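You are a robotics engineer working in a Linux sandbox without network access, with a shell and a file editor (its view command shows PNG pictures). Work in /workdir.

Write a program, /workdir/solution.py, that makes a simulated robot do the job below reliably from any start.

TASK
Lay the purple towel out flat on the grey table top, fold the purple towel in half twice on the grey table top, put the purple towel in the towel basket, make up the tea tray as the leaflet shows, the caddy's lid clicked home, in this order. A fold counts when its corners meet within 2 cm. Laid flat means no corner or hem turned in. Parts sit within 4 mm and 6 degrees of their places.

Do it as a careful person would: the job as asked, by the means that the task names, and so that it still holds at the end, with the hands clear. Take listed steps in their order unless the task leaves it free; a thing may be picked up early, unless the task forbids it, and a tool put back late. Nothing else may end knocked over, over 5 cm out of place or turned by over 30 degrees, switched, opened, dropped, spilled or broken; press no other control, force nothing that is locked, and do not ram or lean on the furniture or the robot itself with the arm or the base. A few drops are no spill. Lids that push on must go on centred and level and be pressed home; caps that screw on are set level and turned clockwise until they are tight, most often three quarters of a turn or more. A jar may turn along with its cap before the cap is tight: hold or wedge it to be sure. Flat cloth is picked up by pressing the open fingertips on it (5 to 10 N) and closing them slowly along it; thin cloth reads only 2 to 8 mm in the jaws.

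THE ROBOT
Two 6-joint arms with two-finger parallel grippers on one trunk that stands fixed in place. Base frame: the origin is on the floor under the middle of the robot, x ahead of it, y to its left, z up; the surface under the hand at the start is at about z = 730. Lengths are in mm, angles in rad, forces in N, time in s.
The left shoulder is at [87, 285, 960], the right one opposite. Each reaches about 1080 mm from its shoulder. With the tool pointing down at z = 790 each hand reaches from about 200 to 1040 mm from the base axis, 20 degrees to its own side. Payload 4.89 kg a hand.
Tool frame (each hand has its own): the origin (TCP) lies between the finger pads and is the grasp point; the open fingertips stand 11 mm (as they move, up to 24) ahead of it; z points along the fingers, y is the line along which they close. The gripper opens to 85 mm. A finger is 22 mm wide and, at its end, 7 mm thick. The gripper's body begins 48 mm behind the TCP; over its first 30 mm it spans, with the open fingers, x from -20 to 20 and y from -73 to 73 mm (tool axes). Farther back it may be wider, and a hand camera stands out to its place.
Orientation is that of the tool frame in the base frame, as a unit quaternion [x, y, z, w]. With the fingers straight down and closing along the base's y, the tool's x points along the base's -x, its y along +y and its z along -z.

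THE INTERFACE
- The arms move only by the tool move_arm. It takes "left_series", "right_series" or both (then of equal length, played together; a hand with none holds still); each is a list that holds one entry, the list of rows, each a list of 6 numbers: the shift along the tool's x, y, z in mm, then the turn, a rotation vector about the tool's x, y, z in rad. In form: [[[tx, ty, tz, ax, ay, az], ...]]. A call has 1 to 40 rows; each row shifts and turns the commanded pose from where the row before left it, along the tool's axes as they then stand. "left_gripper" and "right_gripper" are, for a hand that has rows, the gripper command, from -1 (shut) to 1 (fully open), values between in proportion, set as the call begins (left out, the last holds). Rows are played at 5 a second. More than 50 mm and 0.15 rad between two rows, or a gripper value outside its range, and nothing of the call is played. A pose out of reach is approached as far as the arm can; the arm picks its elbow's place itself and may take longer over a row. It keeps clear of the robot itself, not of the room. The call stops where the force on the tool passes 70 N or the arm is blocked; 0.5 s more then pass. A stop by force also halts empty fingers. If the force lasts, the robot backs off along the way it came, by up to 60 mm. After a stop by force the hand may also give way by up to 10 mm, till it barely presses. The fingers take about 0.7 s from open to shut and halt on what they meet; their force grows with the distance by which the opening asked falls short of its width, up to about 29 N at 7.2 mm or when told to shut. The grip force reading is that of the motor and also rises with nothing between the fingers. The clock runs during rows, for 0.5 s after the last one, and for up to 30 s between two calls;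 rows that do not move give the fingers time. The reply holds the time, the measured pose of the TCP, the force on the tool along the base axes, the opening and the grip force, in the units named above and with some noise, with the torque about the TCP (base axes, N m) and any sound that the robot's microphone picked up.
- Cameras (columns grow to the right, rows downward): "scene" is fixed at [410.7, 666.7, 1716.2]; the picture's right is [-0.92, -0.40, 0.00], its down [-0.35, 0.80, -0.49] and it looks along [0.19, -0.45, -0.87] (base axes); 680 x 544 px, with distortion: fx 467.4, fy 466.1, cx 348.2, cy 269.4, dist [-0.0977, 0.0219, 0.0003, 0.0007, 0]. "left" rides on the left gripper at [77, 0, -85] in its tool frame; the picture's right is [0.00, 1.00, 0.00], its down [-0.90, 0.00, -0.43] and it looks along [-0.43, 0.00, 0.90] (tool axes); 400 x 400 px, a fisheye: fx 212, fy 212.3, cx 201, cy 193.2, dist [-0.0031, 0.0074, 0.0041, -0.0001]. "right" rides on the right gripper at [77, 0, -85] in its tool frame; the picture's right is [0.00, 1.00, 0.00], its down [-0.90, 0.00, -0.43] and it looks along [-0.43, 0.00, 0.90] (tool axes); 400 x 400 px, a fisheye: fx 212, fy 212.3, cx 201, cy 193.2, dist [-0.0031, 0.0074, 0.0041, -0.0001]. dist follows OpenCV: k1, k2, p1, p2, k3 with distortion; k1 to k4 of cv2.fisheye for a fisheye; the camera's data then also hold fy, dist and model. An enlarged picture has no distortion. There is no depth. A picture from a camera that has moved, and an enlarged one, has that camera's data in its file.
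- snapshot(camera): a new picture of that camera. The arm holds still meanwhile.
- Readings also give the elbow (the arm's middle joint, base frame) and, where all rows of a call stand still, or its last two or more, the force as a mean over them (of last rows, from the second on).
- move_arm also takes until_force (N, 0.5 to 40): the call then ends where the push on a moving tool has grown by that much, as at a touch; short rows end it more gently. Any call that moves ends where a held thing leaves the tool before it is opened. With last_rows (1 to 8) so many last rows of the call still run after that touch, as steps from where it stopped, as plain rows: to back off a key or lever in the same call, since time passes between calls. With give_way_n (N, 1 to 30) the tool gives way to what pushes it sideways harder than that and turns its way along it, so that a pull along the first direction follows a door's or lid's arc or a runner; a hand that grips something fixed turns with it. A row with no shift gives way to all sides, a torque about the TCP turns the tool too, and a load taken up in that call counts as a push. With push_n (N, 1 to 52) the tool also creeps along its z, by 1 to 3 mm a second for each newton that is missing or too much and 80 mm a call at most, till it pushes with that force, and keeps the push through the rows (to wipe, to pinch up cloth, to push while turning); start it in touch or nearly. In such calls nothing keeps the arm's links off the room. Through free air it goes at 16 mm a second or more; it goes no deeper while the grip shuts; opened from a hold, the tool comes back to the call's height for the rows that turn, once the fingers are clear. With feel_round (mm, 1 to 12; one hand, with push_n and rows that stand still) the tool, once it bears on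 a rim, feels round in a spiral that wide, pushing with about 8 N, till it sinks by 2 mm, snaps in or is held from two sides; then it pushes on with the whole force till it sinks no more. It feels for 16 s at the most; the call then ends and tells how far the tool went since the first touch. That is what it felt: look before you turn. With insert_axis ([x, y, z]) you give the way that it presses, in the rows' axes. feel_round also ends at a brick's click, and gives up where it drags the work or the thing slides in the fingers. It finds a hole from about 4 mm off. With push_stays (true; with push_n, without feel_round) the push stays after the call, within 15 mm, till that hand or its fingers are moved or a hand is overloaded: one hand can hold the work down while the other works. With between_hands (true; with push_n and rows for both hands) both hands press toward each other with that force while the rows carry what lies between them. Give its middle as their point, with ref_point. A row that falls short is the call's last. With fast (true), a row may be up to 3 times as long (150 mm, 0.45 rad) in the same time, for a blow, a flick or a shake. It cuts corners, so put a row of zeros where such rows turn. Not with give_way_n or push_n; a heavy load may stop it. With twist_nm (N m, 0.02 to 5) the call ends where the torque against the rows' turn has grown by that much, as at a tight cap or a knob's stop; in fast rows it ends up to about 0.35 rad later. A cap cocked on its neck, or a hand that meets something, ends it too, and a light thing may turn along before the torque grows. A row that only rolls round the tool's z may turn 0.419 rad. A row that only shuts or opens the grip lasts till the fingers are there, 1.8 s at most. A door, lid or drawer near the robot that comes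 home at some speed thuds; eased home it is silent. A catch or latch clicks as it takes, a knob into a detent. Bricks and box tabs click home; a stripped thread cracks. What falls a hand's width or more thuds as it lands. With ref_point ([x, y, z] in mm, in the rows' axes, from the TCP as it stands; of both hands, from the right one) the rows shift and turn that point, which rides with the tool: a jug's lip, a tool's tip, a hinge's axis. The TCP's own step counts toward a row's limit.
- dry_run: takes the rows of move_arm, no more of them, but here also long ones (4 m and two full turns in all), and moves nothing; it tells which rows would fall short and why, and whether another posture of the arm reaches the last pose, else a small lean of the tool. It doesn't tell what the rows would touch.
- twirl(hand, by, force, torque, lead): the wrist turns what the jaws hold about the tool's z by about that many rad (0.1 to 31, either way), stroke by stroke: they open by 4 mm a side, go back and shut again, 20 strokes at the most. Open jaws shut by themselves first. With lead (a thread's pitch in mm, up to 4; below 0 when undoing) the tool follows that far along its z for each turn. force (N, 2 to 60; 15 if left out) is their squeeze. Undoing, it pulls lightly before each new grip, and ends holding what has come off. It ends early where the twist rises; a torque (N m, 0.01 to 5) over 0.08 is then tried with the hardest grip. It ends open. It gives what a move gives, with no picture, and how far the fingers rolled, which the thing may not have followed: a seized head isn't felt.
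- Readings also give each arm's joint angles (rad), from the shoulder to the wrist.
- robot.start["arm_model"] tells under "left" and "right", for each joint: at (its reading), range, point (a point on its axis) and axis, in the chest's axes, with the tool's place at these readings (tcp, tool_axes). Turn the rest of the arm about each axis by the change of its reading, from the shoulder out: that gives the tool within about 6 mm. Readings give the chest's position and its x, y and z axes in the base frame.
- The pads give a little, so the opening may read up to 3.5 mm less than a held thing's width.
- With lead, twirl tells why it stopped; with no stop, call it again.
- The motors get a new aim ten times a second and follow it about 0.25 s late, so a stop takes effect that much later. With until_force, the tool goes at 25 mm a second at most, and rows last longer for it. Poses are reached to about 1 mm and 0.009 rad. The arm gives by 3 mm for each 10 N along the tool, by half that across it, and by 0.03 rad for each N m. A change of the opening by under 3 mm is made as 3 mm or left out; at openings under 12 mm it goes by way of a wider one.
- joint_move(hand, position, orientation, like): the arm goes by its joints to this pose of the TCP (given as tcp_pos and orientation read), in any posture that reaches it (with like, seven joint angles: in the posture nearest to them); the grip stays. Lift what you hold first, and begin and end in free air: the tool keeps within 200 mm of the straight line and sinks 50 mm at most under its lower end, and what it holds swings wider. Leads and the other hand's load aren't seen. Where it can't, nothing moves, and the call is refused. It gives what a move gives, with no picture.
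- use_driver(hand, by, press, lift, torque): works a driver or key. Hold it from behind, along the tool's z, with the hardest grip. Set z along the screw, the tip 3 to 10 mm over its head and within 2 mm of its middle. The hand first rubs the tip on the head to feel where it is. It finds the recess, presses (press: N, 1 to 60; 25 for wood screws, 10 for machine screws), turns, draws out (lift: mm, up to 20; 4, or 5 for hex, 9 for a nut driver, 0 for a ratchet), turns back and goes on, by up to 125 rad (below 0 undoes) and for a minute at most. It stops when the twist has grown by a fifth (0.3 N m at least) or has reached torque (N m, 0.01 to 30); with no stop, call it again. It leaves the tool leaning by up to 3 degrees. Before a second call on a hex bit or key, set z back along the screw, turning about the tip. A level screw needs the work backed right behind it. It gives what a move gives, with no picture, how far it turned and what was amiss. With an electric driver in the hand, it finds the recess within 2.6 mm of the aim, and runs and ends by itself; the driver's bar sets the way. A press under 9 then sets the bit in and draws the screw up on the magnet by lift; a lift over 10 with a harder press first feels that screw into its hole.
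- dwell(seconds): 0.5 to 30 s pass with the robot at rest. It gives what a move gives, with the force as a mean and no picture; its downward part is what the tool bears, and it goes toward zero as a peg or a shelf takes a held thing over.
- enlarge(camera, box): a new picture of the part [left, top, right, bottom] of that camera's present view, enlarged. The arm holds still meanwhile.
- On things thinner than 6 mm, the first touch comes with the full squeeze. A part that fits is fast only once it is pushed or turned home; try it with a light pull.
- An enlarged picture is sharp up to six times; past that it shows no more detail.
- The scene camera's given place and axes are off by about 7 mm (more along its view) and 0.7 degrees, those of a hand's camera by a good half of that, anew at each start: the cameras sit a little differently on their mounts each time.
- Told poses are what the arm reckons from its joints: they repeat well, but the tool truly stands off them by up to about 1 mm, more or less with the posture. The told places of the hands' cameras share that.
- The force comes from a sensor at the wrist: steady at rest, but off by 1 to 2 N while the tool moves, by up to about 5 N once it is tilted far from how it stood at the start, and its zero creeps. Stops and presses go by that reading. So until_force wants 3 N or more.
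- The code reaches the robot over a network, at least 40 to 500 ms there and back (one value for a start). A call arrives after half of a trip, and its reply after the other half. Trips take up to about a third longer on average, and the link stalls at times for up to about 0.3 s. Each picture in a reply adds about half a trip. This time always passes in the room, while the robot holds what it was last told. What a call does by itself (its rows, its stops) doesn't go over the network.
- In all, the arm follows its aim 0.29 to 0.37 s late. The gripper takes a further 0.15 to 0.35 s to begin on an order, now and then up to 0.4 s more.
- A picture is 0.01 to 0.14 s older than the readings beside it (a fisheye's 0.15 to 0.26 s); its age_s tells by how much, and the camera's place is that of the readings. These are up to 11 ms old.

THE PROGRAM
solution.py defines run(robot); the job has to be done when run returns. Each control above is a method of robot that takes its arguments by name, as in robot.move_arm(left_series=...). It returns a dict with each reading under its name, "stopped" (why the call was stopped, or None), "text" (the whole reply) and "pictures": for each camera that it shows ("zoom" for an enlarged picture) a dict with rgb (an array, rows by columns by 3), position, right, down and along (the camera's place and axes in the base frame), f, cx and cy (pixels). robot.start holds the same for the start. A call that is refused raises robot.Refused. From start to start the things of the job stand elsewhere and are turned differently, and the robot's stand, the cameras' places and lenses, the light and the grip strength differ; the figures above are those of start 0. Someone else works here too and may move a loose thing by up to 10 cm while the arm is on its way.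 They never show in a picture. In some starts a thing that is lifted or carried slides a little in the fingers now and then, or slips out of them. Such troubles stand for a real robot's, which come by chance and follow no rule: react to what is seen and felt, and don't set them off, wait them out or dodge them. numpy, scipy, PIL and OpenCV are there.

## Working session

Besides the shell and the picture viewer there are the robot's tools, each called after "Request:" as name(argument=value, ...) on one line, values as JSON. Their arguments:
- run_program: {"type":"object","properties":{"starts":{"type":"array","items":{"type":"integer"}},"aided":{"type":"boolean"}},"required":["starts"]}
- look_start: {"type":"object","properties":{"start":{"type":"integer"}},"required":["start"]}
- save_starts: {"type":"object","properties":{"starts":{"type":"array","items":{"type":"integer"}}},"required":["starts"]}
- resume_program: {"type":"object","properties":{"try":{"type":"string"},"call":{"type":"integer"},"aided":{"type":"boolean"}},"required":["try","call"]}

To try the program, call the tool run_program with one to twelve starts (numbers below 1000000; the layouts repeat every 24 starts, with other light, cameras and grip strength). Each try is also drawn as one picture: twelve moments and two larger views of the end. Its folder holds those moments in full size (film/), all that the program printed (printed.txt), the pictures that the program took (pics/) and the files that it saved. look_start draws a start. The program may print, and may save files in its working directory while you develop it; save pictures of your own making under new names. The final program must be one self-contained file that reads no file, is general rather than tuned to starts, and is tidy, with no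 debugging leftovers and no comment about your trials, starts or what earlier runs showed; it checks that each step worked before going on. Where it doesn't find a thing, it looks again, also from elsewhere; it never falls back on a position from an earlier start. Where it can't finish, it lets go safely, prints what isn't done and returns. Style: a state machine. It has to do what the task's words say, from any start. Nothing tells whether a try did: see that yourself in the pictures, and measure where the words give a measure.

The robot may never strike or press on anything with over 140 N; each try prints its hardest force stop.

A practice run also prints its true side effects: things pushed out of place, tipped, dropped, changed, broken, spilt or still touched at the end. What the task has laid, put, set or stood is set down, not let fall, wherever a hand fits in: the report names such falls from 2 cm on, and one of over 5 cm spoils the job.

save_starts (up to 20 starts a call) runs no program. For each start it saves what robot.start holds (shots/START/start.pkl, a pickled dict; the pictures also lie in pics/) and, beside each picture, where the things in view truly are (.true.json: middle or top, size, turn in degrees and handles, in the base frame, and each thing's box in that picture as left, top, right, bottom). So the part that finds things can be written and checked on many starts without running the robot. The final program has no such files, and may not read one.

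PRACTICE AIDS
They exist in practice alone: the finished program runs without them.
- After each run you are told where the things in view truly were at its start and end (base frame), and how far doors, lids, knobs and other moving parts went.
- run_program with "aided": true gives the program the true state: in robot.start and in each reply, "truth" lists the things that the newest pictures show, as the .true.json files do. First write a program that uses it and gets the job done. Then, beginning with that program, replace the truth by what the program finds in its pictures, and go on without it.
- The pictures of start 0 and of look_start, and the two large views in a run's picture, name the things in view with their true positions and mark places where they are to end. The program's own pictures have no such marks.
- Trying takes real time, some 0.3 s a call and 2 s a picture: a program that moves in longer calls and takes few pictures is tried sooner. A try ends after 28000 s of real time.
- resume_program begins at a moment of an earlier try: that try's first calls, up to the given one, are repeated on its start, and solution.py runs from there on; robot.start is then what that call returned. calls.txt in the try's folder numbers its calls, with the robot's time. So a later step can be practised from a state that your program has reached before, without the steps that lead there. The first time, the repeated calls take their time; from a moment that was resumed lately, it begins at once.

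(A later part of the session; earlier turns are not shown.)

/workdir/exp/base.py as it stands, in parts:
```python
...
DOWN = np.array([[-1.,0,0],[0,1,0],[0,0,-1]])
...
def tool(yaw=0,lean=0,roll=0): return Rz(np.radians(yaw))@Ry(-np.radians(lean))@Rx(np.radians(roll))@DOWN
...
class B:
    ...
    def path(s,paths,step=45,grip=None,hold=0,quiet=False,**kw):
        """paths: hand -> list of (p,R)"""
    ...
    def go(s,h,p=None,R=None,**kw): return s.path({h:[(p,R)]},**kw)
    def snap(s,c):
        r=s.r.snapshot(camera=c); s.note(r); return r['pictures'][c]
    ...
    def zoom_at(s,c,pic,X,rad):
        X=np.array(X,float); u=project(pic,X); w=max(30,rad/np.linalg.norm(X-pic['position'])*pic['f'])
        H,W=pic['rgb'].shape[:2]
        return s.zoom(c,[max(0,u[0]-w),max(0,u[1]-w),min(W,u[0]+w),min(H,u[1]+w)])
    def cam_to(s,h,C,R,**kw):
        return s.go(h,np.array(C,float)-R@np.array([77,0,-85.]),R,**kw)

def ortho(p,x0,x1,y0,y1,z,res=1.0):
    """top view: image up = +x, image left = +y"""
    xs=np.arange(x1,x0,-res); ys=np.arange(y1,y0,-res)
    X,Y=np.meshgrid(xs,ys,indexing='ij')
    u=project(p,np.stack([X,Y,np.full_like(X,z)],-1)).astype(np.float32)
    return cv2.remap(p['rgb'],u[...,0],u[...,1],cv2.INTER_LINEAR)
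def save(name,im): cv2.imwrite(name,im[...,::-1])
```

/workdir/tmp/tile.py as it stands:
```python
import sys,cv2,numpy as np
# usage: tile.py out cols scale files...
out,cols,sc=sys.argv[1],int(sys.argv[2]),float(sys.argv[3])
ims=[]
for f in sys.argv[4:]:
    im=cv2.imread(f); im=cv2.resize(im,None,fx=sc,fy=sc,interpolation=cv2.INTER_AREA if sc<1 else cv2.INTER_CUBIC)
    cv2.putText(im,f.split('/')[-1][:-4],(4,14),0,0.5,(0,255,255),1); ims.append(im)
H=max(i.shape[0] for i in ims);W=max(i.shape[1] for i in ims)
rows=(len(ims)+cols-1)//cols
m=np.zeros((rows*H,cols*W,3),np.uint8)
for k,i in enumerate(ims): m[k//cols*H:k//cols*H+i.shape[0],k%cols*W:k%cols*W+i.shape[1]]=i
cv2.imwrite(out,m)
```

View /workdir/tmp/a.png

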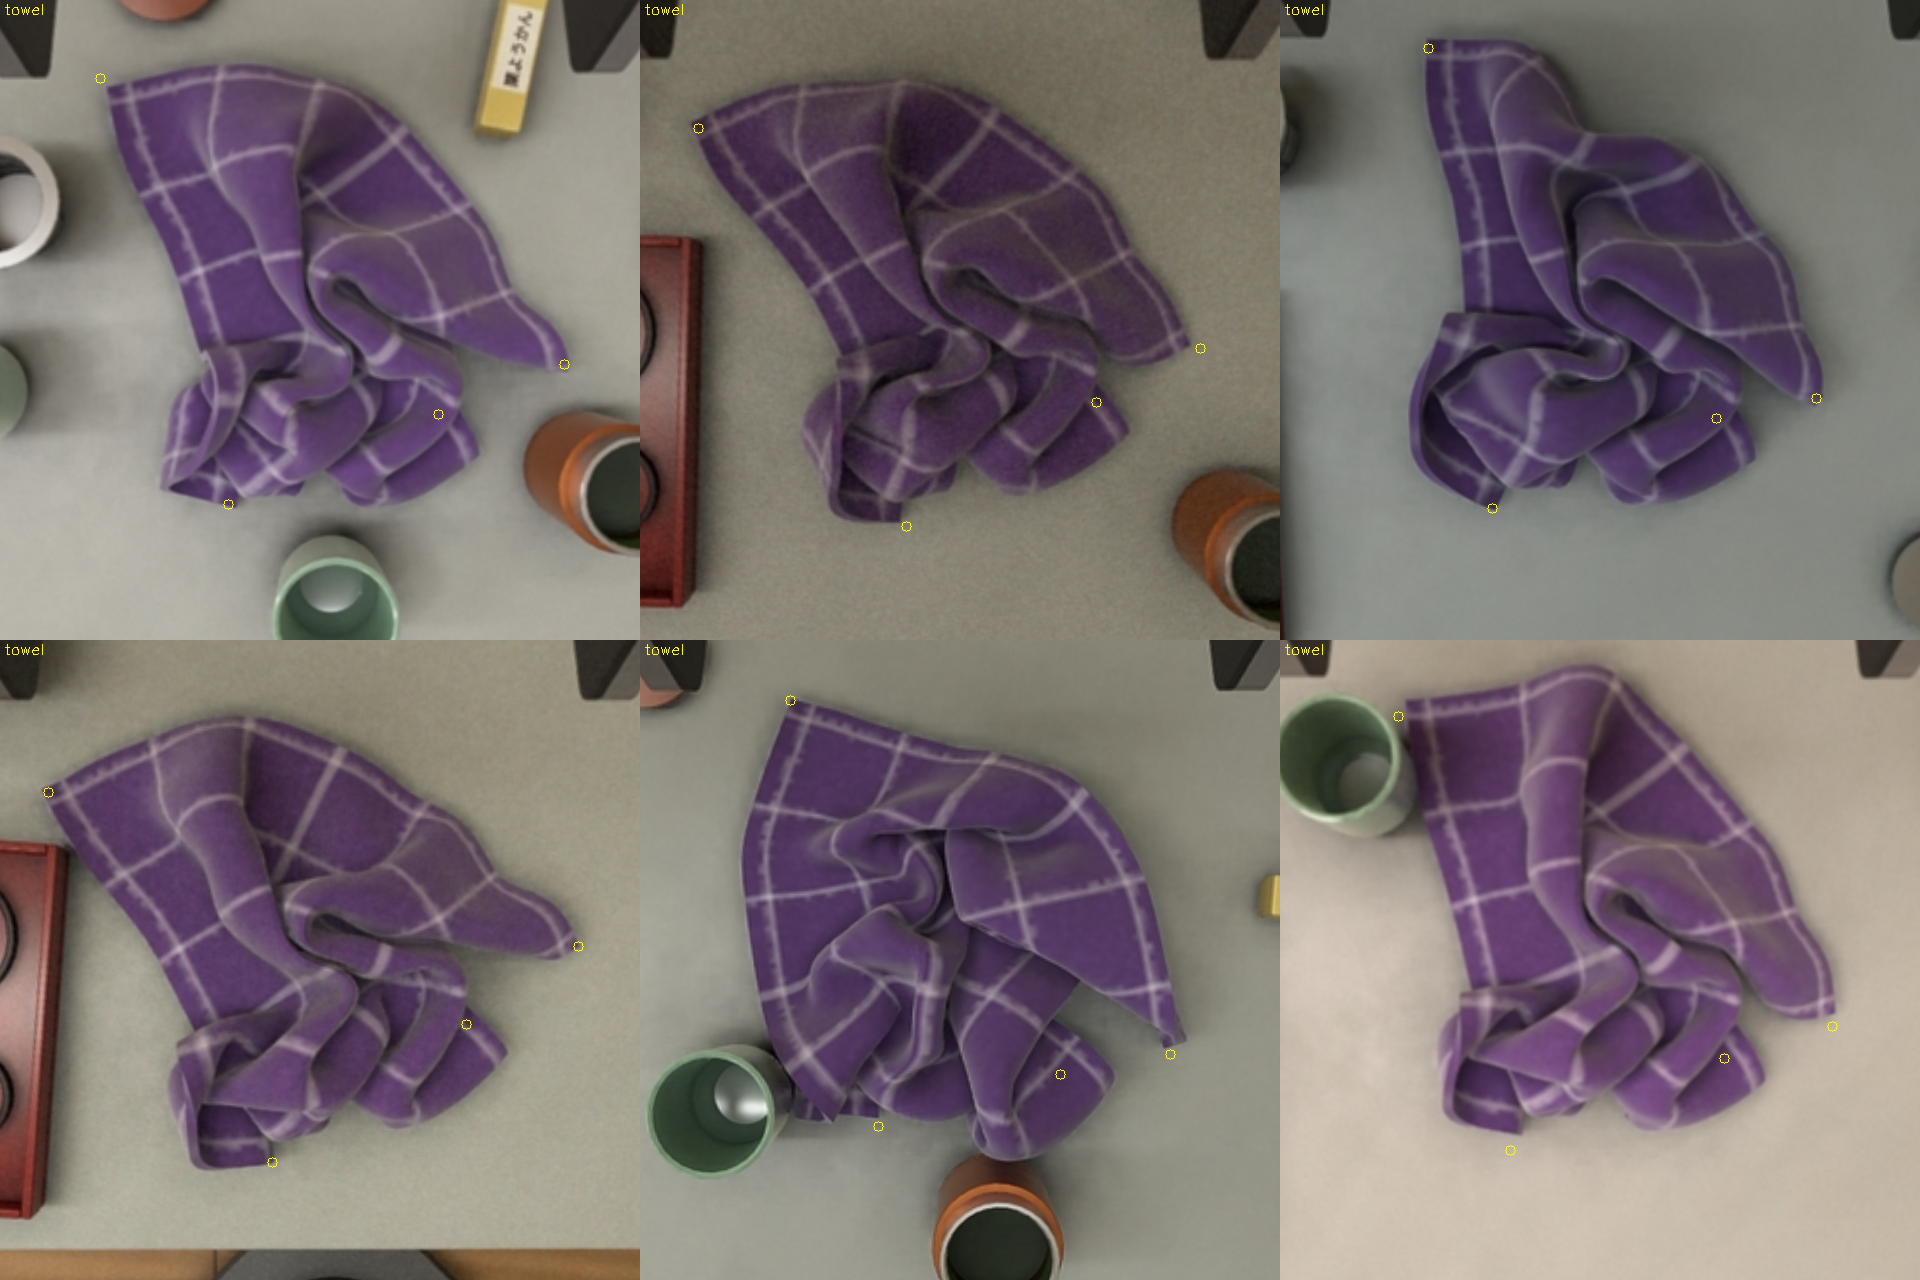

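```bash
cd /workdir; cat >> exp/base.py <<'E'
def ahead(w): return np.interp(w,[0,20,40,60,85],[24,23.5,21.5,18,11])
def pinch(b,h,xy,yaw,w=40,F=7,steps=None,z0=745):
    R=tool(yaw)
    b.go(h,[xy[0],xy[1],830],R,grip=w,quiet=True)
    b.go(h,[xy[0],xy[1],z0+ahead(w)+5],R,quiet=True)
    b.go(h,[xy[0],xy[1],728+ahead(w)-3],R,step=5,until_force=4)
    b.path({h:[]} and {h:[(None,None)]},hold=2,push_n=F)
    for g in (steps or [0]):
        b.path({h:[(None,None)]},hold=3,push_n=F,grip=g)
def towel(b,label=''):
    p=b.snap('scene'); t=b.truth['purple towel']; k=np.array(t['own_corners'])
    print(label,'TOWEL',{a:v for a,v in t.items() if a not in('name','box','corners')},'sides',np.round(np.linalg.norm(k-np.roll(k,1,0),axis=1)))
    return p,k
E
cat > exp/e3.py <<'E'
def run(robot):
    b=B(robot)
    t=b.truth['purple towel']; k=np.array(t['own_corners'])[:,:2]
    u=lambda a:np.array([np.cos(np.radians(a)),np.sin(np.radians(a))])
    # left corner: hems run toward -65 deg and -150 deg
    pinch(b,'left',k[3]+28*u(-108),-18,steps=[25,12,0])
    p,_=towel(b)
    b.cam_to('right',[560,-60,900],tool(50,15))
    p=b.snap('right'); b.zoom_at('right',p,b.pose['left'][0],60)
    b.go('left',b.pose['left'][0]+[0,0,40],hold=1)
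    p=b.snap('right'); b.zoom_at('right',p,b.pose['left'][0],60)
    p=b.snap('left'); b.zoom_at('left',p,b.pose['left'][0],60)
    p,k=towel(b)
    pinch(b,'right',k[2,:2]+25*u(55),-35,w=50,steps=[25,12,0],z0=755)
    p=b.snap('right'); b.zoom_at('right',p,b.pose['right'][0],60)
    b.go('right',b.pose['right'][0]+[0,0,40],hold=1)
    p=b.snap('right'); b.zoom_at('right',p,b.pose['right'][0],60)
    p,k=towel(b)
    b.path({'left':[([640,130,1100],tool(0))],'right':[([640,-110,1100],tool(0))]},step=25,hold=3)
    p,k=towel(b); b.zoom_at('scene',p,[640,10,950],250)
    for d in (10,15,20,25):
        b.path({'left':[([640,130+d,1100],tool(0))],'right':[([640,-110-d,1100],tool(0))]},step=25,hold=3)
        p,k=towel(b)
    b.zoom_at('scene',p,[640,10,950],250);b.snap('left');b.snap('right')
E
cat exp/base.py exp/e3.py > solution.py
```

```text
(no output)
```

Request:
run_program(starts=[12], aided=true)

```text
start 12: the program ran to its end; ended at 43 s after 44 calls; force stops 0; side effects: chaki cloth is still touched; picture: runs/006_start12/film.png
truly, at the start (base frame, mm): purple towel middle [625.0, 20.0, 750.0], its own corners [[524.0, 44.0, 734.0], [593.0, -53.0, 733.0], [632.0, -109.0, 737.0], [709.0, 156.0, 739.0]], 34% lying open; grey table top top [858.0, -30.0, 730.0], turned -90.0 degrees; chaki basket top [779.0, -388.0, 734.0], turned -93.0 degrees; lacquer tea tray middle [600.0, 270.0, 740.0], turned -94.0 degrees; clay teapot middle [902.0, 382.0, 762.0], turned -170.0 degrees; tea strainer middle [782.0, 182.0, 749.0], turned 176.0 degrees; clay teapot lid middle [903.0, 159.0, 744.0], turned -88.0 degrees; copper caddy middle [553.0, -242.0, 762.0], turned -40.0 degrees; inner caddy lid middle [604.0, -373.0, 739.0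], turned -38.0 degrees; celadon cup middle [856.0, 14.0, 758.0], turned 114.0 degrees; celadon cup middle [901.0, -127.0, 758.0], turned 179.0 degrees; wrapped sweet middle [758.0, -218.0, 738.0], turned -4.0 degrees; outer caddy lid middle [585.0, -529.0, 745.0], turned 78.0 degrees; towel basket middle [779.0, -388.0, 744.0], turned -93.0 degrees
truly, at the end (base frame, mm): purple towel middle [622.0, 7.0, 948.0], its own corners [[567.0, 143.0, 799.0], [629.0, -147.0, 804.0], [640.0, -125.0, 1072.0], [641.0, 149.0, 1062.0]], 15% lying open; grey table top top [858.0, -30.0, 730.0], turned -90.0 degrees; chaki basket top [779.0, -388.0, 734.0], turned -93.0 degrees; lacquer tea tray middle [600.0, 270.0, 740.0], turned -94.0 degrees; clay teapot middle [902.0, 382.0, 762.0], turned -170.0 degrees; tea strainer middle [782.0, 182.0, 749.0], turned 176.0 degrees; clay teapot lid middle [903.0, 159.0, 744.0], turned -88.0 degrees; copper caddy middle [553.0, -242.0, 762.0], turned -40.0 degrees; inner caddy lid middle [604.0, -373.0, 739.0], turned -38.0 degrees; celadon cup middle [856.0, 14.0, 758.0], turned 114.0 degrees; celadon cup middle [901.0, -127.0, 758.0], turned 179.0 degrees; wrapped sweet middle [758.0, -218.0, 738.0], turned -4.0 degrees; outer caddy lid middle [585.0, -529.0, 745.0], turned 78.0 degrees
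.5, 793.6] F [0.7, -0.1, 0.0] w 4.4 gf 20.4 stop None []
 TOWEL {'centre': [623.0, 21.0, 752.0], 'top_z': 785.0, 'own_corners': [[524.0, 33.0, 733.0], [586.0, -55.0, 733.0], [651.0, -88.0, 768.0], [702.0, 136.0, 761.0]], 'lies_open': 0.34} sides [208. 108.  81. 230.]
[36.2 13.9s] left aim [ 640.  130. 1100.] at [640.6, 130.5, 1096.7] F [0.0, -0.7, -0.2] w 4.8 gf 25.5 stop None []
[36.2 13.9s] right aim [ 640. -110. 1100.] at [638.8, -108.9, 1096.5] F [0.4, 0.4, 0.0] w 4.4 gf 19.9 stop None []
 TOWEL {'centre': [627.0, 9.0, 945.0], 'top_z': 1087.0, 'own_corners': [[569.0, 139.0, 799.0], [659.0, -137.0, 806.0], [640.0, -110.0, 1071.0], [640.0, 137.0, 1063.0]], 'lies_open': 0.15} sides [273. 290. 267. 247.]
[37.8 5.8s] left aim [ 640.  140. 1100.] at [640.0, 137.1, 1097.3] F [-1.3, -11.5, -0.1] w 5.2 gf 25.8 stop None []
[37.8 5.8s] right aim [ 640. -120. 1100.] at [638.8, -115.9, 1096.8] F [1.8, 11.6, 0.1] w 4.8 gf 20.7 stop None []
 TOWEL {'centre': [625.0, 8.0, 947.0], 'top_z': 1087.0, 'own_corners': [[570.0, 141.0, 799.0], [623.0, -146.0, 803.0], [640.0, -117.0, 1071.0], [640.0, 143.0, 1063.0]], 'lies_open': 0.14} sides [273. 292. 270. 260.]
[39.3 5.7s] left aim [ 640.  145. 1100.] at [639.5, 139.7, 1097.6] F [-1.7, -18.4, 0.1] w 5.6 gf 25.9 stop None []
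[39.3 5.7s] right aim [ 640. -125. 1100.] at [638.5, -118.7, 1096.6] F [2.7, 17.7, 0.3] w 4.8 gf 21.0 stop None []
 TOWEL {'centre': [623.0, 8.0, 947.0], 'top_z': 1087.0, 'own_corners': [[569.0, 143.0, 799.0], [628.0, -146.0, 803.0], [640.0, -120.0, 1071.0], [640.0, 145.0, 1063.0]], 'lies_open': 0.14} sides [273. 295. 270. 265.]
[40.8 5.1s] left aim [ 640.  150. 1100.] at [639.3, 142.5, 1096.7] F [-2.5, -23.7, 0.4] w 7.2 gf 25.6 stop None []
[40.8 5.1s] right aim [ 640. -130. 1100.] at [638.6, -121.5, 1096.9] F [3.1, 23.8, 0.6] w 5.2 gf 22.1 stop None []
 TOWEL {'centre': [623.0, 7.0, 948.0], 'top_z': 1087.0, 'own_corners': [[565.0, 141.0, 799.0], [629.0, -147.0, 804.0], [640.0, -122.0, 1072.0], [640.0, 147.0, 1062.0]], 'lies_open': 0.15} sides [274. 295. 269. 269.]
[42.3 4.3s] left aim [ 640.  155. 1100.] at [638.5, 145.4, 1097.3] F [-2.4, -31.3, -0.3] w 8.4 gf 25.6 stop None []
[42.3 4.3s] right aim [ 640. -135. 1100.] at [638.9, -123.7, 1097.5] F [4.3, 31.4, 0.4] w 6.0 gf 23.7 stop None []
 TOWEL {'centre': [622.0, 7.0, 948.0], 'top_z': 1088.0, 'own_corners': [[567.0, 142.0, 799.0], [629.0, -147.0, 804.0], [640.0, -125.0, 1072.0], [641.0, 149.0, 1062.0]], 'lies_open': 0.15} sides [273. 296. 269. 274.]
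```

```bash
cd /workdir; head -24 runs/006_start12/printed.txt; P=runs/006_start12/pics; ls $P/*.png | xargs -n1 basename | tr '\n' ' '; python3 tmp/tile.py tmp/a.png 4 0.8 $(ls $P/*zoom.png) $(ls $P/*left.png | tail -1)
```

```text
[4.7 4.4s] left aim [700.3 129.4 746.5] at [700.2, 130.0, 757.1] F [-0.1, 0.6, 2.8] w 40.0 gf 0.9 stop stopped in row 5 (left hand): the force on the tool changed by as much as was asked; the commanded pose now lies on the row's line, as far along as the tool got ["stopped in row 5 (left hand): the force on the tool changed by as much as was asked; the commanded pose now lies on the row's line, as far along as the tool got"]
[5.9 4.2s] left aim [700.2 130.  757.1] at [700.3, 129.7, 756.5] F [-1.5, 1.1, 7.4] w 40.0 gf 0.1 stop None []
[9.3 10.4s] left aim [700.3 129.7 756.5] at [700.8, 129.4, 758.0] F [0.7, -0.1, 7.2] w 24.8 gf 0.1 stop None []
[11.5 7.1s] left aim [700.8 129.4 758. ] at [700.8, 129.2, 758.3] F [0.8, -1.2, 7.1] w 10.4 gf 1.1 stop None []
[13.7 10.9s] left aim [700.8 129.2 758.3] at [700.9, 129.1, 758.3] F [0.6, 0.7, 7.0] w 4.8 gf 25.7 stop None []
 TOWEL {'centre': [625.0, 23.0, 749.0], 'top_z': 787.0, 'own_corners': [[524.0, 33.0, 733.0], [593.0, -53.0, 733.0], [635.0, -108.0, 736.0], [704.0, 139.0, 731.0]], 'lies_open': 0.35} sides [209. 110.  69. 257.]
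[15.8 8.7s] right aim [621.9  13.8 837.8] at [621.6, 13.8, 838.3] F [0.7, 0.3, 0.6] w 85.2 gf 0.1 stop None []
[17.0 2.5s] left aim [700.9 129.1 798.3] at [700.6, 129.6, 795.3] F [0.8, -0.1, -0.6] w 4.8 gf 24.9 stop None []
 TOWEL {'centre': [626.0, 24.0, 751.0], 'top_z': 786.0, 'own_corners': [[524.0, 33.0, 733.0], [593.0, -53.0, 733.0], [638.0, -108.0, 735.0], [702.0, 136.0, 761.0]], 'lies_open': 0.35} sides [208. 110.  71. 254.]
[23.2 6.5s] right aim [652.3 -87.5 744.8] at [652.2, -87.3, 755.1] F [0.4, 0.1, 1.9] w 50.4 gf 0.1 stop stopped in row 7 (right hand): the force on the tool changed by as much as was asked; the commanded pose now lies on the row's line, as far along as the tool got ["stopped in row 7 (right hand): the force on the tool changed by as much as was asked; the commanded pose now lies on the row's line, as far along as the tool got"]
[24.5 4.5s] right aim [652.2 -87.3 755.1] at [652.3, -86.8, 754.0] F [0.1, 0.0, 5.7] w 50.8 gf 1.0 stop None []
[26.7 7.8s] right aim [652.3 -86.8 754. ] at [652.9, -86.6, 756.9] F [1.9, 1.2, 7.0] w 24.0 gf 1.9 stop None []
[29.1 8.9s] right aim [652.9 -86.6 756.9] at [653.1, -87.1, 757.3] F [1.4, -0.4, 7.3] w 8.4 gf 2.0 stop None []
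[30.9 8.7s] right aim [653.1 -87.1 757.3] at [653.2, -86.9, 757.2] F [1.0, 0.1, 6.7] w 4.8 gf 20.2 stop None []
[32.1 4.8s] right aim [653.2 -86.9 797.2] at [651.9, -87.5, 793.6] F [0.7, -0.1, 0.0] w 4.4 gf 20.4 stop None []
 TOWEL {'centre': [623.0, 21.0, 752.0], 'top_z': 785.0, 'own_corners': [[524.0, 33.0, 733.0], [586.0, -55.0, 733.0], [651.0, -88.0, 768.0], [702.0, 136.0, 761.0]], 'lies_open': 0.34} sides [208. 108.  81. 230.]
[36.2 13.9s] left aim [ 640.  130. 1100.] at [640.6, 130.5, 1096.7] F [0.0, -0.7, -0.2] w 4.8 gf 25.5 stop None []
[36.2 13.9s] right aim [ 640. -110. 1100.] at [638.8, -108.9, 1096.5] F [0.4, 0.4, 0.0] w 4.4 gf 19.9 stop None []
 TOWEL {'centre': [627.0, 9.0, 945.0], 'top_z': 1087.0, 'own_corners': [[569.0, 139.0, 799.0], [659.0, -137.0, 806.0], [640.0, -110.0, 1071.0], [640.0, 137.0, 1063.0]], 'lies_open': 0.15} sides [273. 290. 267. 247.]
[37.8 5.8s] left aim [ 640.  140. 1100.] at [640.0, 137.1, 1097.3] F [-1.3, -11.5, -0.1] w 5.2 gf 25.8 stop None []
[37.8 5.8s] right aim [ 640. -120. 1100.] at [638.8, -115.9, 1096.8] F [1.8, 11.6, 0.1] w 4.8 gf 20.7 stop None []
 TOWEL {'centre': [625.0, 8.0, 947.0], 'top_z': 1087.0, 'own_corners': [[570.0, 141.0, 799.0], [623.0, -146.0, 803.0], [640.0, -117.0, 1071.0], [640.0, 143.0, 1063.0]], 'lies_open': 0.14} sides [273. 292. 270. 260.]
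[39.3 5.7s] left aim [ 640.  145. 1100.] at [639.5, 139.7, 1097.6] F [-1.7, -18.4, 0.1] w 5.6 gf 25.9 stop None []
[39.3 5.7s] right aim [ 640. -125. 1100.] at [638.5, -118.7, 1096.6] F [2.7, 17.7, 0.3] w 4.8 gf 21.0 stop None []
000_left.png 000_right.png 000_scene.png 010_scene.png 012_right.png 013_zoom.png 015_right.png 016_zoom.png 017_left.png 018_zoom.png 019_scene.png 029_right.png 030_zoom.png 032_right.png 033_zoom.png 034_scene.png 036_scene.png 037_zoom.png 039_scene.png 041_scene.png 043_scene.png 045_scene.png 046_zoom.png 047_left.png 048_right.png 
```

View /workdir/tmp/a.png

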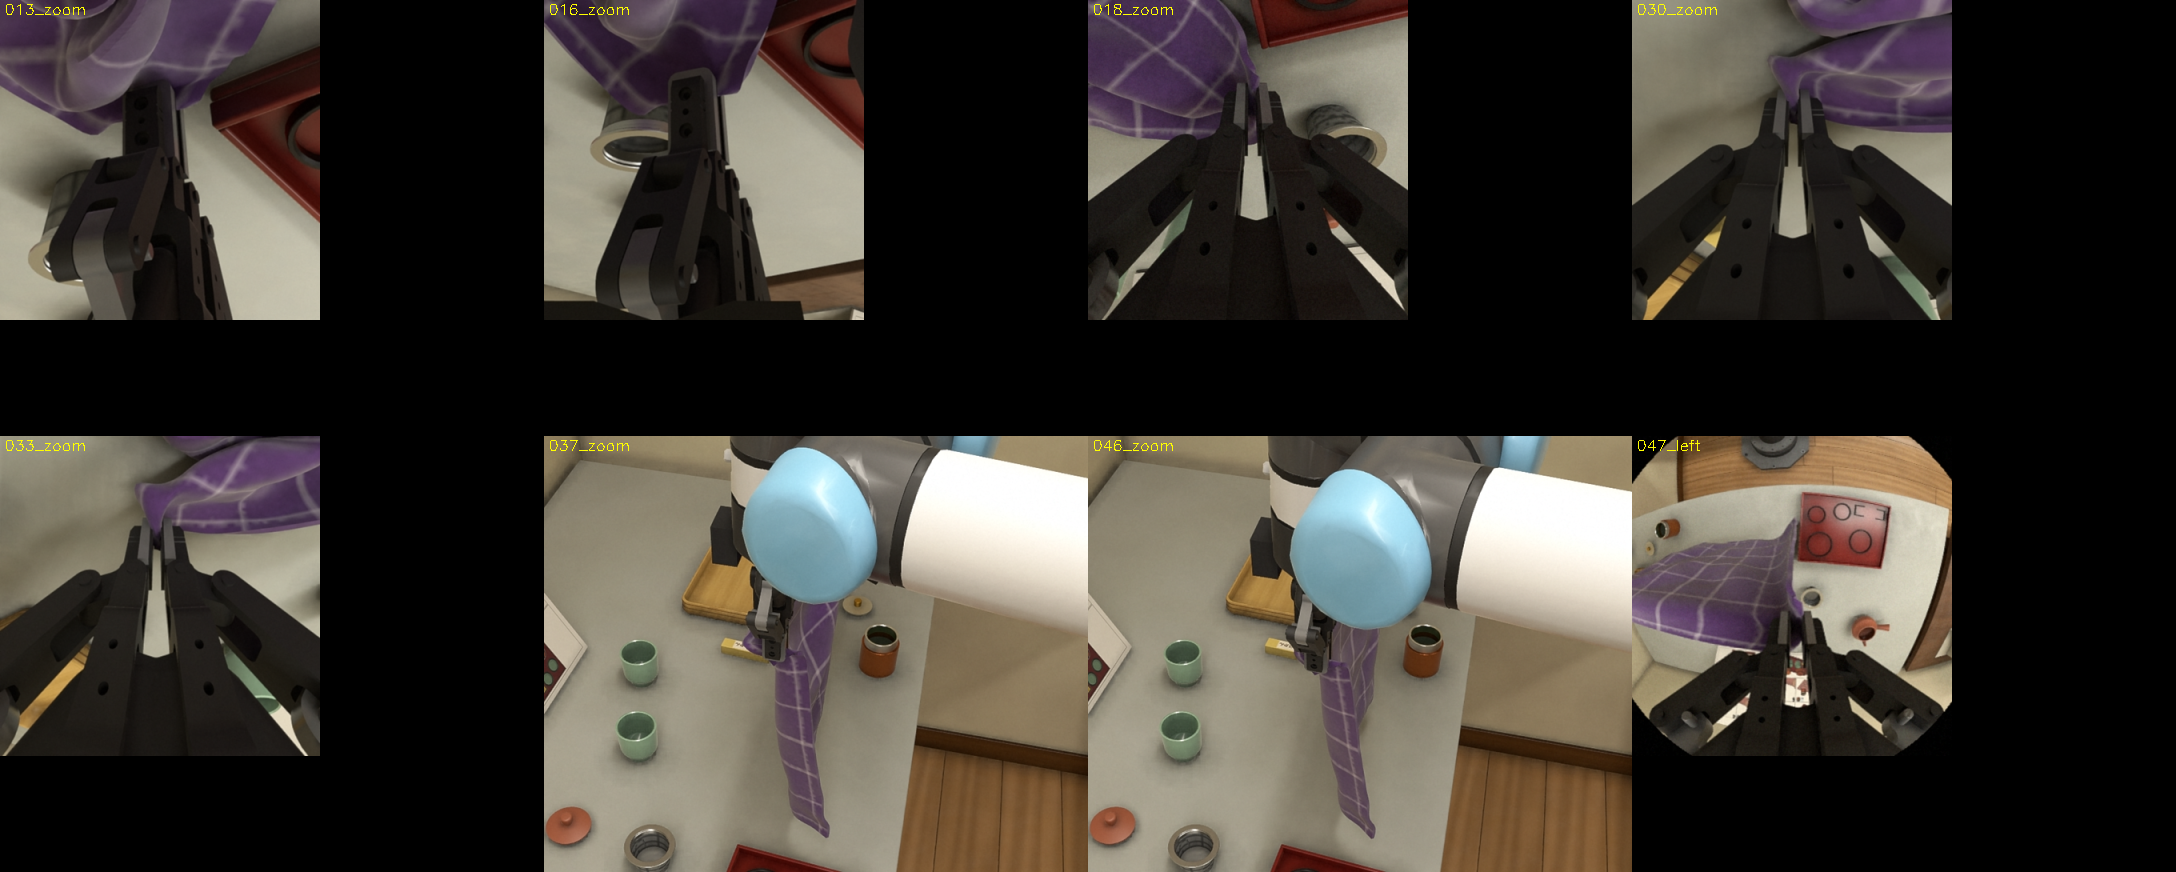

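```bash
cd /workdir; sed -n '28,40p' runs/006_start12/calls.txt
cat >> exp/base.py <<'E'
def top(b,h='left',c=None,name='top.png',H=1130,r=200):
    t=b.truth['purple towel']; c=np.array(t['centre'] if c is None else c)
    o='right' if h=='left' else 'left'; sg=1 if h=='left' else -1
    R=tool(0,-10)
    b.path({o:[([600,c[1]-sg*380,1000],DOWN)],h:[(np.array([c[0],c[1],H])-R@np.array([77,0,-85.]),R)]},hold=1,quiet=True,grip=85)
    p=b.snap(h); z=b.zoom_at(h,p,[c[0],c[1],735],r)
    t=b.truth['purple towel']
    im=ortho(z,c[0]-r,c[0]+r,c[1]-r,c[1]+r,735,0.7)
    for k in t['own_corners']: cv2.circle(im,(int((c[1]+r-k[1])/.7),int((c[0]+r-k[0])/.7)),5,(255,255,0),1)
    save(name,im); k=np.array(t['own_corners'])
    print('TOWEL',{a:v for a,v in t.items() if a not in('name','box','corners')},'sides',np.round(np.linalg.norm(k-np.roll(k,1,0),axis=1)))
    return k
E
cat > exp/e4.py <<'E'
def run(robot):
    b=B(robot)
    def both(pts,**kw): return b.path({'left':[([x,-30+124,z],tool(0)) for x,z in pts],'right':[([x,-30-124,z],tool(0)) for x,z in pts]},**kw)
    both([(450,1100),(450,950)],step=40,hold=2)
    p,k=towel(b)
    both([(550,860),(650,800),(790,775)],step=25)
    p,k=towel(b)
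    both([(790,760)],step=25)
    p,k=towel(b)
    both([(790,760)],grip=30,hold=3)
    both([(790,850)],step=25)
    top(b)
E
cat exp/base.py exp/e4.py > solution.py
```

```text
28 32.2 s snapshot
29 32.2 s enlarge
30 32.3 s snapshot
31 36.2 s move_arm
32 36.2 s snapshot
33 36.3 s enlarge
34 37.8 s move_arm
35 37.8 s snapshot
36 39.3 s move_arm
37 39.3 s snapshot
38 40.8 s move_arm
39 40.9 s snapshot
40 42.3 s move_arm
```

Request:
resume_program(try="006_start12", call=31, aided=true)

```text
start 12: the program ran to its end; ended at 51 s after 11 calls; force stops 0; side effects: none; picture: runs/007_start12/film.png
truly, at the start (base frame, mm): purple towel middle [625.0, 20.0, 750.0], its own corners [[524.0, 44.0, 734.0], [593.0, -53.0, 733.0], [632.0, -109.0, 737.0], [709.0, 156.0, 739.0]], 34% lying open; grey table top top [858.0, -30.0, 730.0], turned -90.0 degrees; chaki basket top [779.0, -388.0, 734.0], turned -93.0 degrees; lacquer tea tray middle [600.0, 270.0, 740.0], turned -94.0 degrees; clay teapot middle [902.0, 382.0, 762.0], turned -170.0 degrees; tea strainer middle [782.0, 182.0, 749.0], turned 176.0 degrees; clay teapot lid middle [903.0, 159.0, 744.0], turned -88.0 degrees; copper caddy middle [553.0, -242.0, 762.0], turned -40.0 degrees; inner caddy lid middle [604.0, -373.0, 739.0], turned -38.0 degrees; celadon cup middle [856.0, 14.0, 758.0], turned 114.0 degrees; celadon cup middle [901.0, -127.0, 758.0], turned 179.0 degrees; wrapped sweet middle [758.0, -218.0, 738.0], turned -4.0 degrees; outer caddy lid middle [585.0, -529.0, 745.0], turned 78.0 degrees; towel basket middle [779.0, -388.0, 744.0], turned -93.0 degrees
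truly, at the end (base frame, mm): purple towel middle [657.0, -18.0, 733.0], its own corners [[516.0, 153.0, 733.0], [488.0, -162.0, 733.0], [801.0, -181.0, 733.0], [825.0, 124.0, 736.0]], 99% lying open; grey table top top [858.0, -30.0, 730.0], turned -90.0 degrees; chaki basket top [779.0, -388.0, 734.0], turned -93.0 degrees; lacquer tea tray middle [600.0, 270.0, 740.0], turned -94.0 degrees; clay teapot middle [902.0, 382.0, 762.0], turned -170.0 degrees; tea strainer middle [782.0, 182.0, 749.0], turned 176.0 degrees; clay teapot lid middle [903.0, 159.0, 744.0], turned -88.0 degrees; copper caddy middle [553.0, -242.0, 762.0], turned -40.0 degrees; inner caddy lid middle [604.0, -373.0, 739.0], turned -38.0 degrees; celadon cup middle [856.0, 14.0, 758.0], turned 114.0 degrees; celadon cup middle [901.0, -127.0, 758.0], turned 179.0 degrees; wrapped sweet middle [758.0, -218.0, 738.0], turned -4.0 degrees; outer caddy lid middle [585.0, -529.0, 745.0], turned 78.0 degrees; towel basket middle [779.0, -388.0, 744.0], turned -93.0 degrees; leaflet middle [1114.0, 34.0, 863.0], turned -93.0 degrees
[39.0 11.9s] left aim [450.  94. 950.] at [448.4, 93.4, 951.2] F [-0.3, -5.7, 0.3] w 4.8 gf 26.0 stop None []
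[39.0 11.9s] right aim [ 450. -154.  950.] at [449.4, -153.9, 950.5] F [1.5, 5.6, 0.6] w 4.4 gf 20.4 stop None []
 TOWEL {'centre': [436.0, -32.0, 800.0], 'top_z': 941.0, 'own_corners': [[388.0, 105.0, 651.0], [442.0, -185.0, 658.0], [451.0, -155.0, 925.0], [448.0, 100.0, 917.0]], 'lies_open': 0.13} sides [273. 295. 269. 255.]
[43.1 15.4s] left aim [790.  94. 775.] at [787.7, 93.2, 775.3] F [-0.4, -3.3, 0.2] w 4.8 gf 25.8 stop None []
[43.1 15.4s] right aim [ 790. -154.  775.] at [788.8, -152.0, 776.1] F [-0.1, 3.8, 0.8] w 4.4 gf 20.4 stop None []
 TOWEL {'centre': [656.0, -18.0, 736.0], 'top_z': 766.0, 'own_corners': [[515.0, 153.0, 733.0], [488.0, -162.0, 733.0], [790.0, -153.0, 751.0], [787.0, 101.0, 742.0]], 'lies_open': 0.95} sides [277. 316. 303. 254.]
[44.0 3.4s] left aim [790.  94. 760.] at [788.7, 92.7, 762.3] F [-0.4, -3.5, 2.0] w 4.8 gf 25.5 stop None []
[44.0 3.4s] right aim [ 790. -154.  760.] at [789.0, -152.1, 761.2] F [1.4, 2.3, 0.0] w 4.4 gf 20.3 stop None []
 TOWEL {'centre': [656.0, -18.0, 734.0], 'top_z': 751.0, 'own_corners': [[516.0, 153.0, 733.0], [488.0, -162.0, 733.0], [791.0, -153.0, 736.0], [788.0, 103.0, 732.0]], 'lies_open': 0.95} sides [277. 316. 303. 256.]
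[47.2 7.4s] left aim [790.  94. 760.] at [788.0, 91.3, 762.6] F [1.0, 0.5, 0.8] w 30.0 gf 0.0 stop None []
[47.2 7.4s] right aim [ 790. -154.  760.] at [790.7, -153.1, 759.8] F [0.7, -0.5, 0.6] w 30.4 gf 0.0 stop None []
SHORT left
[48.6 2.5s] left aim [790.  94. 850.] at [791.9, 96.9, 847.1] F [-0.2, 0.0, -0.3] w 30.0 gf 0.0 stop None []
[48.6 2.5s] right aim [ 790. -154.  850.] at [790.1, -153.2, 849.7] F [0.6, 0.4, -0.1] w 30.4 gf 0.1 stop None []
SHORT left
TOWEL {'centre': [657.0, -18.0, 733.0], 'top_z': 741.0, 'own_corners': [[516.0, 153.0, 733.0], [488.0, -162.0, 733.0], [801.0, -181.0, 733.0], [825.0, 124.0, 736.0]], 'lies_open': 0.99} sides [310. 316. 314. 306.]
```

```bash
cd /workdir; P=runs/007_start12; python3 tmp/tile.py tmp/a.png 3 1 $P/top.png $(ls $P/pics/*scene.png | tail -3| head -2); tail -12 $P/calls.txt
```

```text
31 36.2 s move_arm
32 39.0 s move_arm
33 39.1 s snapshot
34 43.1 s move_arm
35 43.2 s snapshot
36 44.0 s move_arm
37 44.1 s snapshot
38 47.2 s move_arm
39 48.6 s move_arm
40 51.2 s move_arm
41 51.2 s snapshot
42 51.3 s enlarge
```

View /workdir/tmp/a.png

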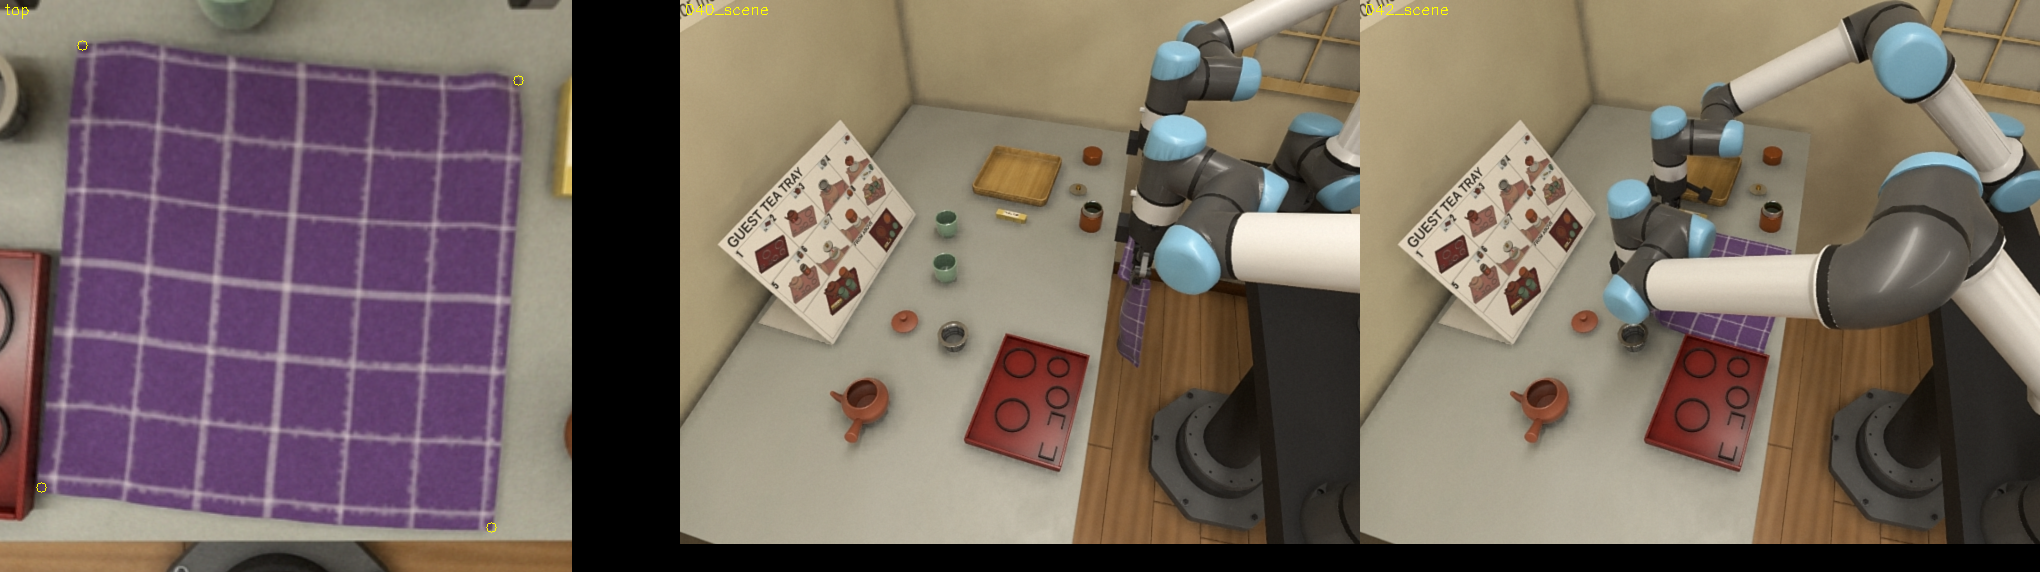

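```bash
cd /workdir; cat >> exp/base.py <<'E'
def unit(v): v=np.array(v,float); return v/np.linalg.norm(v)
def pinch2(b,T,w=40,F=7,steps=(0,),z=736):
    """T: hand->(xy,R)"""
    P=lambda zz:{h:[(np.array([xy[0],xy[1],zz])-R[:,2]*ahead(w),R)] for h,(xy,R) in T.items()}
    b.path(P(830),grip=w,quiet=True)
    b.path(P(z+3),quiet=True)
    N={h:[(None,None)] for h in T}
    b.path(N,hold=4,push_n=F)
    for g in steps: b.path(N,hold=3,push_n=F,grip=g)
def closeups(b,h,pts,H=900,rad=45):
    for k in pts:
        b.cam_to(h,[k[0]-40,k[1],H],tool(0,-10),quiet=True,hold=1)
        p=b.snap(h); b.zoom_at(h,p,k,rad)
E
cat > exp/e5.py <<'E'
def run(robot):
    b=B(robot)
    p,k=towel(b); k=k[:,:2]
    # 0 near left,1 near right,2 far right,3 far left
    ex=unit(k[3]+k[2]-k[0]-k[1]); ey=np.array([-ex[1],ex[0]]); a=np.degrees(np.arctan2(ex[1],ex[0]))
    ins,side=14,18
    S={'left':k[3]-ins*ex-side*ey,'right':k[2]-ins*ex+side*ey}
    E={'left':k[0]+ins*ex-side*ey,'right':k[1]+ins*ex+side*ey}
    R={'left':tool(a-90),'right':tool(a+90)}
    pinch2(b,{h:(S[h],R[h]) for h in S})
    p,_=towel(b)
    for h in S: p=b.snap(h); b.zoom_at(h,p,b.pose[h][0]-[0,0,20],50)
    def arc(h,ts):
        out=[]
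        for t in ts:
            q=S[h]+(E[h]-S[h])*(1-np.cos(t))/2
            out.append(([q[0],q[1],760+8*t/np.pi+105*np.sin(t)],R[h]))
        return out
    b.path({h:arc(h,np.linspace(0,np.pi,15)[1:]) for h in S})
    p,_=towel(b)
    for h in S: p=b.snap(h); b.zoom_at(h,p,b.pose[h][0]-[0,0,20],50)
    b.path({h:[(None,None)] for h in S},grip=30,hold=2)
    b.path({h:[(b.pose[h][0]+[0,0,70],None)] for h in S})
    k=top(b)
    print('gaps',k[3]-k[0],k[2]-k[1])
E
cat exp/base.py exp/e5.py > solution.py
```

```text
(no output)
```

Request:
resume_program(try="007_start12", call=42, aided=true)

```text
start 12: the program ran to its end; ended at 75 s after 21 calls; force stops 0; side effects: none; picture: runs/008_start12/film.png
truly, at the start (base frame, mm): purple towel middle [625.0, 20.0, 750.0], its own corners [[524.0, 44.0, 734.0], [593.0, -53.0, 733.0], [632.0, -109.0, 737.0], [709.0, 156.0, 739.0]], 34% lying open; grey table top top [858.0, -30.0, 730.0], turned -90.0 degrees; chaki basket top [779.0, -388.0, 734.0], turned -93.0 degrees; lacquer tea tray middle [600.0, 270.0, 740.0], turned -94.0 degrees; clay teapot middle [902.0, 382.0, 762.0], turned -170.0 degrees; tea strainer middle [782.0, 182.0, 749.0], turned 176.0 degrees; clay teapot lid middle [903.0, 159.0, 744.0], turned -88.0 degrees; copper caddy middle [553.0, -242.0, 762.0], turned -40.0 degrees; inner caddy lid middle [604.0, -373.0, 739.0], turned -38.0 degrees; celadon cup middle [856.0, 14.0, 758.0], turned 114.0 degrees; celadon cup middle [901.0, -127.0, 758.0], turned 179.0 degrees; wrapped sweet middle [758.0, -218.0, 738.0], turned -4.0 degrees; outer caddy lid middle [585.0, -529.0, 745.0], turned 78.0 degrees; towel basket middle [779.0, -388.0, 744.0], turned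 -93.0 degrees
truly, at the end (base frame, mm): purple towel middle [572.0, -12.0, 736.0], its own corners [[533.0, 151.0, 733.0], [502.0, -163.0, 733.0], [468.0, -162.0, 733.0], [493.0, 151.0, 736.0]], 55% lying open; grey table top top [858.0, -30.0, 730.0], turned -90.0 degrees; chaki basket top [779.0, -388.0, 734.0], turned -93.0 degrees; lacquer tea tray middle [600.0, 270.0, 740.0], turned -94.0 degrees; clay teapot middle [902.0, 382.0, 762.0], turned -170.0 degrees; tea strainer middle [782.0, 182.0, 749.0], turned 176.0 degrees; clay teapot lid middle [903.0, 159.0, 744.0], turned -88.0 degrees; copper caddy middle [553.0, -242.0, 762.0], turned -40.0 degrees; inner caddy lid middle [604.0, -373.0, 739.0], turned -38.0 degrees; celadon cup middle [856.0, 14.0, 758.0], turned 114.0 degrees; celadon cup middle [901.0, -127.0, 758.0], turned 179.0 degrees; wrapped sweet middle [758.0, -218.0, 738.0], turned -4.0 degrees; outer caddy lid middle [585.0, -529.0, 745.0], turned 78.0 degrees; towel basket middle [779.0, -388.0, 744.0], turned -93.0 degrees
 TOWEL {'centre': [657.0, -18.0, 733.0], 'top_z': 741.0, 'own_corners': [[516.0, 153.0, 733.0], [488.0, -162.0, 733.0], [801.0, -181.0, 733.0], [825.0, 124.0, 736.0]], 'lies_open': 0.99} sides [310. 316. 314. 306.]
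[57.6 5.6s] left aim [809.7 107.1 760.5] at [808.8, 107.0, 756.6] F [0.2, 0.6, 7.1] w 40.8 gf 1.3 stop None []
[57.6 5.6s] right aim [ 788.4 -162.   760.5] at [788.6, -160.4, 755.5] F [0.1, -0.3, 5.7] w 40.4 gf 0.2 stop None []
[63.8 25.5s] left aim [808.8 107.  756.6] at [808.8, 106.6, 759.2] F [-1.4, 0.5, 6.0] w 6.8 gf 7.9 stop None []
[63.8 25.5s] right aim [ 788.6 -160.4  755.5] at [789.4, -159.9, 756.9] F [-0.2, -0.1, 6.8] w 4.4 gf 25.7 stop None []
 TOWEL {'centre': [668.0, -20.0, 733.0], 'top_z': 751.0, 'own_corners': [[528.0, 152.0, 733.0], [501.0, -165.0, 733.0], [789.0, -181.0, 737.0], [810.0, 124.0, 737.0]], 'lies_open': 0.95} sides [283. 318. 288. 306.]
[67.6 11.6s] left aim [528.6 134.  768. ] at [527.5, 134.4, 764.4] F [0.1, -3.4, 1.0] w 6.0 gf 6.1 stop None []
[67.6 11.6s] right aim [ 503.3 -145.1  768. ] at [501.6, -145.5, 765.6] F [1.6, 3.1, 1.7] w 4.4 gf 25.7 stop None []
 TOWEL {'centre': [573.0, -12.0, 737.0], 'top_z': 757.0, 'own_corners': [[529.0, 152.0, 732.0], [505.0, -164.0, 733.0], [501.0, -166.0, 745.0], [530.0, 151.0, 744.0]], 'lies_open': 0.46} sides [ 12. 317.  13. 318.]
[70.2 5.7s] left aim [528.6 134.  768. ] at [527.6, 134.1, 764.7] F [-0.4, 0.3, -0.2] w 30.0 gf 0.0 stop None []
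[70.2 5.7s] right aim [ 503.3 -145.1  768. ] at [502.4, -146.5, 765.3] F [0.8, -0.3, 0.5] w 30.4 gf 0.0 stop None []
[71.2 2.4s] left aim [528.6 134.  838. ] at [528.6, 134.9, 833.6] F [0.8, 0.6, -0.1] w 30.0 gf 0.0 stop None []
[71.2 2.4s] right aim [ 503.3 -145.1  838. ] at [502.5, -146.6, 835.3] F [0.9, -0.1, 0.2] w 30.4 gf 0.0 stop None []
SHORT left
TOWEL {'centre': [572.0, -12.0, 736.0], 'top_z': 749.0, 'own_corners': [[533.0, 151.0, 733.0], [502.0, -163.0, 733.0], [468.0, -162.0, 733.0], [493.0, 151.0, 736.0]], 'lies_open': 0.55} sides [ 40. 316.  34. 314.]
gaps [-40.   0.   3.] [-34.   1.   0.]
```

```bash
cd /workdir; P=$(ls -d runs/* | tail -1); python3 tmp/tile.py tmp/a.png 3 1 $P/top.png $(ls $P/pics/*zoom.png | tail -5| head -4); ps aux | head -20
```

```text
USER       PID %CPU %MEM    VSZ   RSS TTY      STAT START   TIME COMMAND
root         1  0.3  0.3  65772 13296 ?        S<Ll 06:30   0:05 /process_api --firecracker-init --addr 0.0.0.0:2024 --max-ws-buffer-size 32768 --block-local-connections --log-vsock-port 5002 --control-vsock-port 5001 --listen-vsock-port 2024 --tcp-readiness-only --auth-required
root         2  0.0  0.0      0     0 ?        S    06:30   0:00 [kthreadd]
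root         3  0.0  0.0      0     0 ?        S    06:30   0:00 [pool_workqueue_release]
root         4  0.0  0.0      0     0 ?        I<   06:30   0:00 [kworker/R-rcu_gp]
root         5  0.0  0.0      0     0 ?        I<   06:30   0:00 [kworker/R-sync_wq]
root         6  0.0  0.0      0     0 ?        I<   06:30   0:00 [kworker/R-kvfree_rcu_reclaim]
root         7  0.0  0.0      0     0 ?        I<   06:30   0:00 [kworker/R-slub_flushwq]
root         8  0.0  0.0      0     0 ?        I<   06:30   0:00 [kworker/R-netns]
root        10  0.0  0.0      0     0 ?        I<   06:30   0:00 [kworker/0:0H-kblockd]
root        12  0.0  0.0      0     0 ?        I    06:30   0:00 [kworker/u8:0-ext4-rsv-conversion]
root        13  0.0  0.0      0     0 ?        I<   06:30   0:00 [kworker/R-mm_percpu_wq]
root        14  0.0  0.0      0     0 ?        S    06:30   0:00 [ksoftirqd/0]
root        15  0.0  0.0      0     0 ?        I    06:30   0:00 [rcu_preempt]
root        16  0.0  0.0      0     0 ?        S    06:30   0:00 [rcu_exp_par_gp_kthread_worker/0]
root        17  0.0  0.0      0     0 ?        S    06:30   0:00 [rcu_exp_gp_kthread_worker]
root        18  0.0  0.0      0     0 ?        S    06:30   0:00 [migration/0]
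root        19  0.0  0.0      0     0 ?        I<   06:30   0:00 [kworker/R-vmap_drain]
root        20  0.0  0.0      0     0 ?        I<   06:30   0:00 [kworker/R-vmap_drain_helpers]
root        21  0.0  0.0      0     0 ?        S    06:30   0:00 [cpuhp/0]
```

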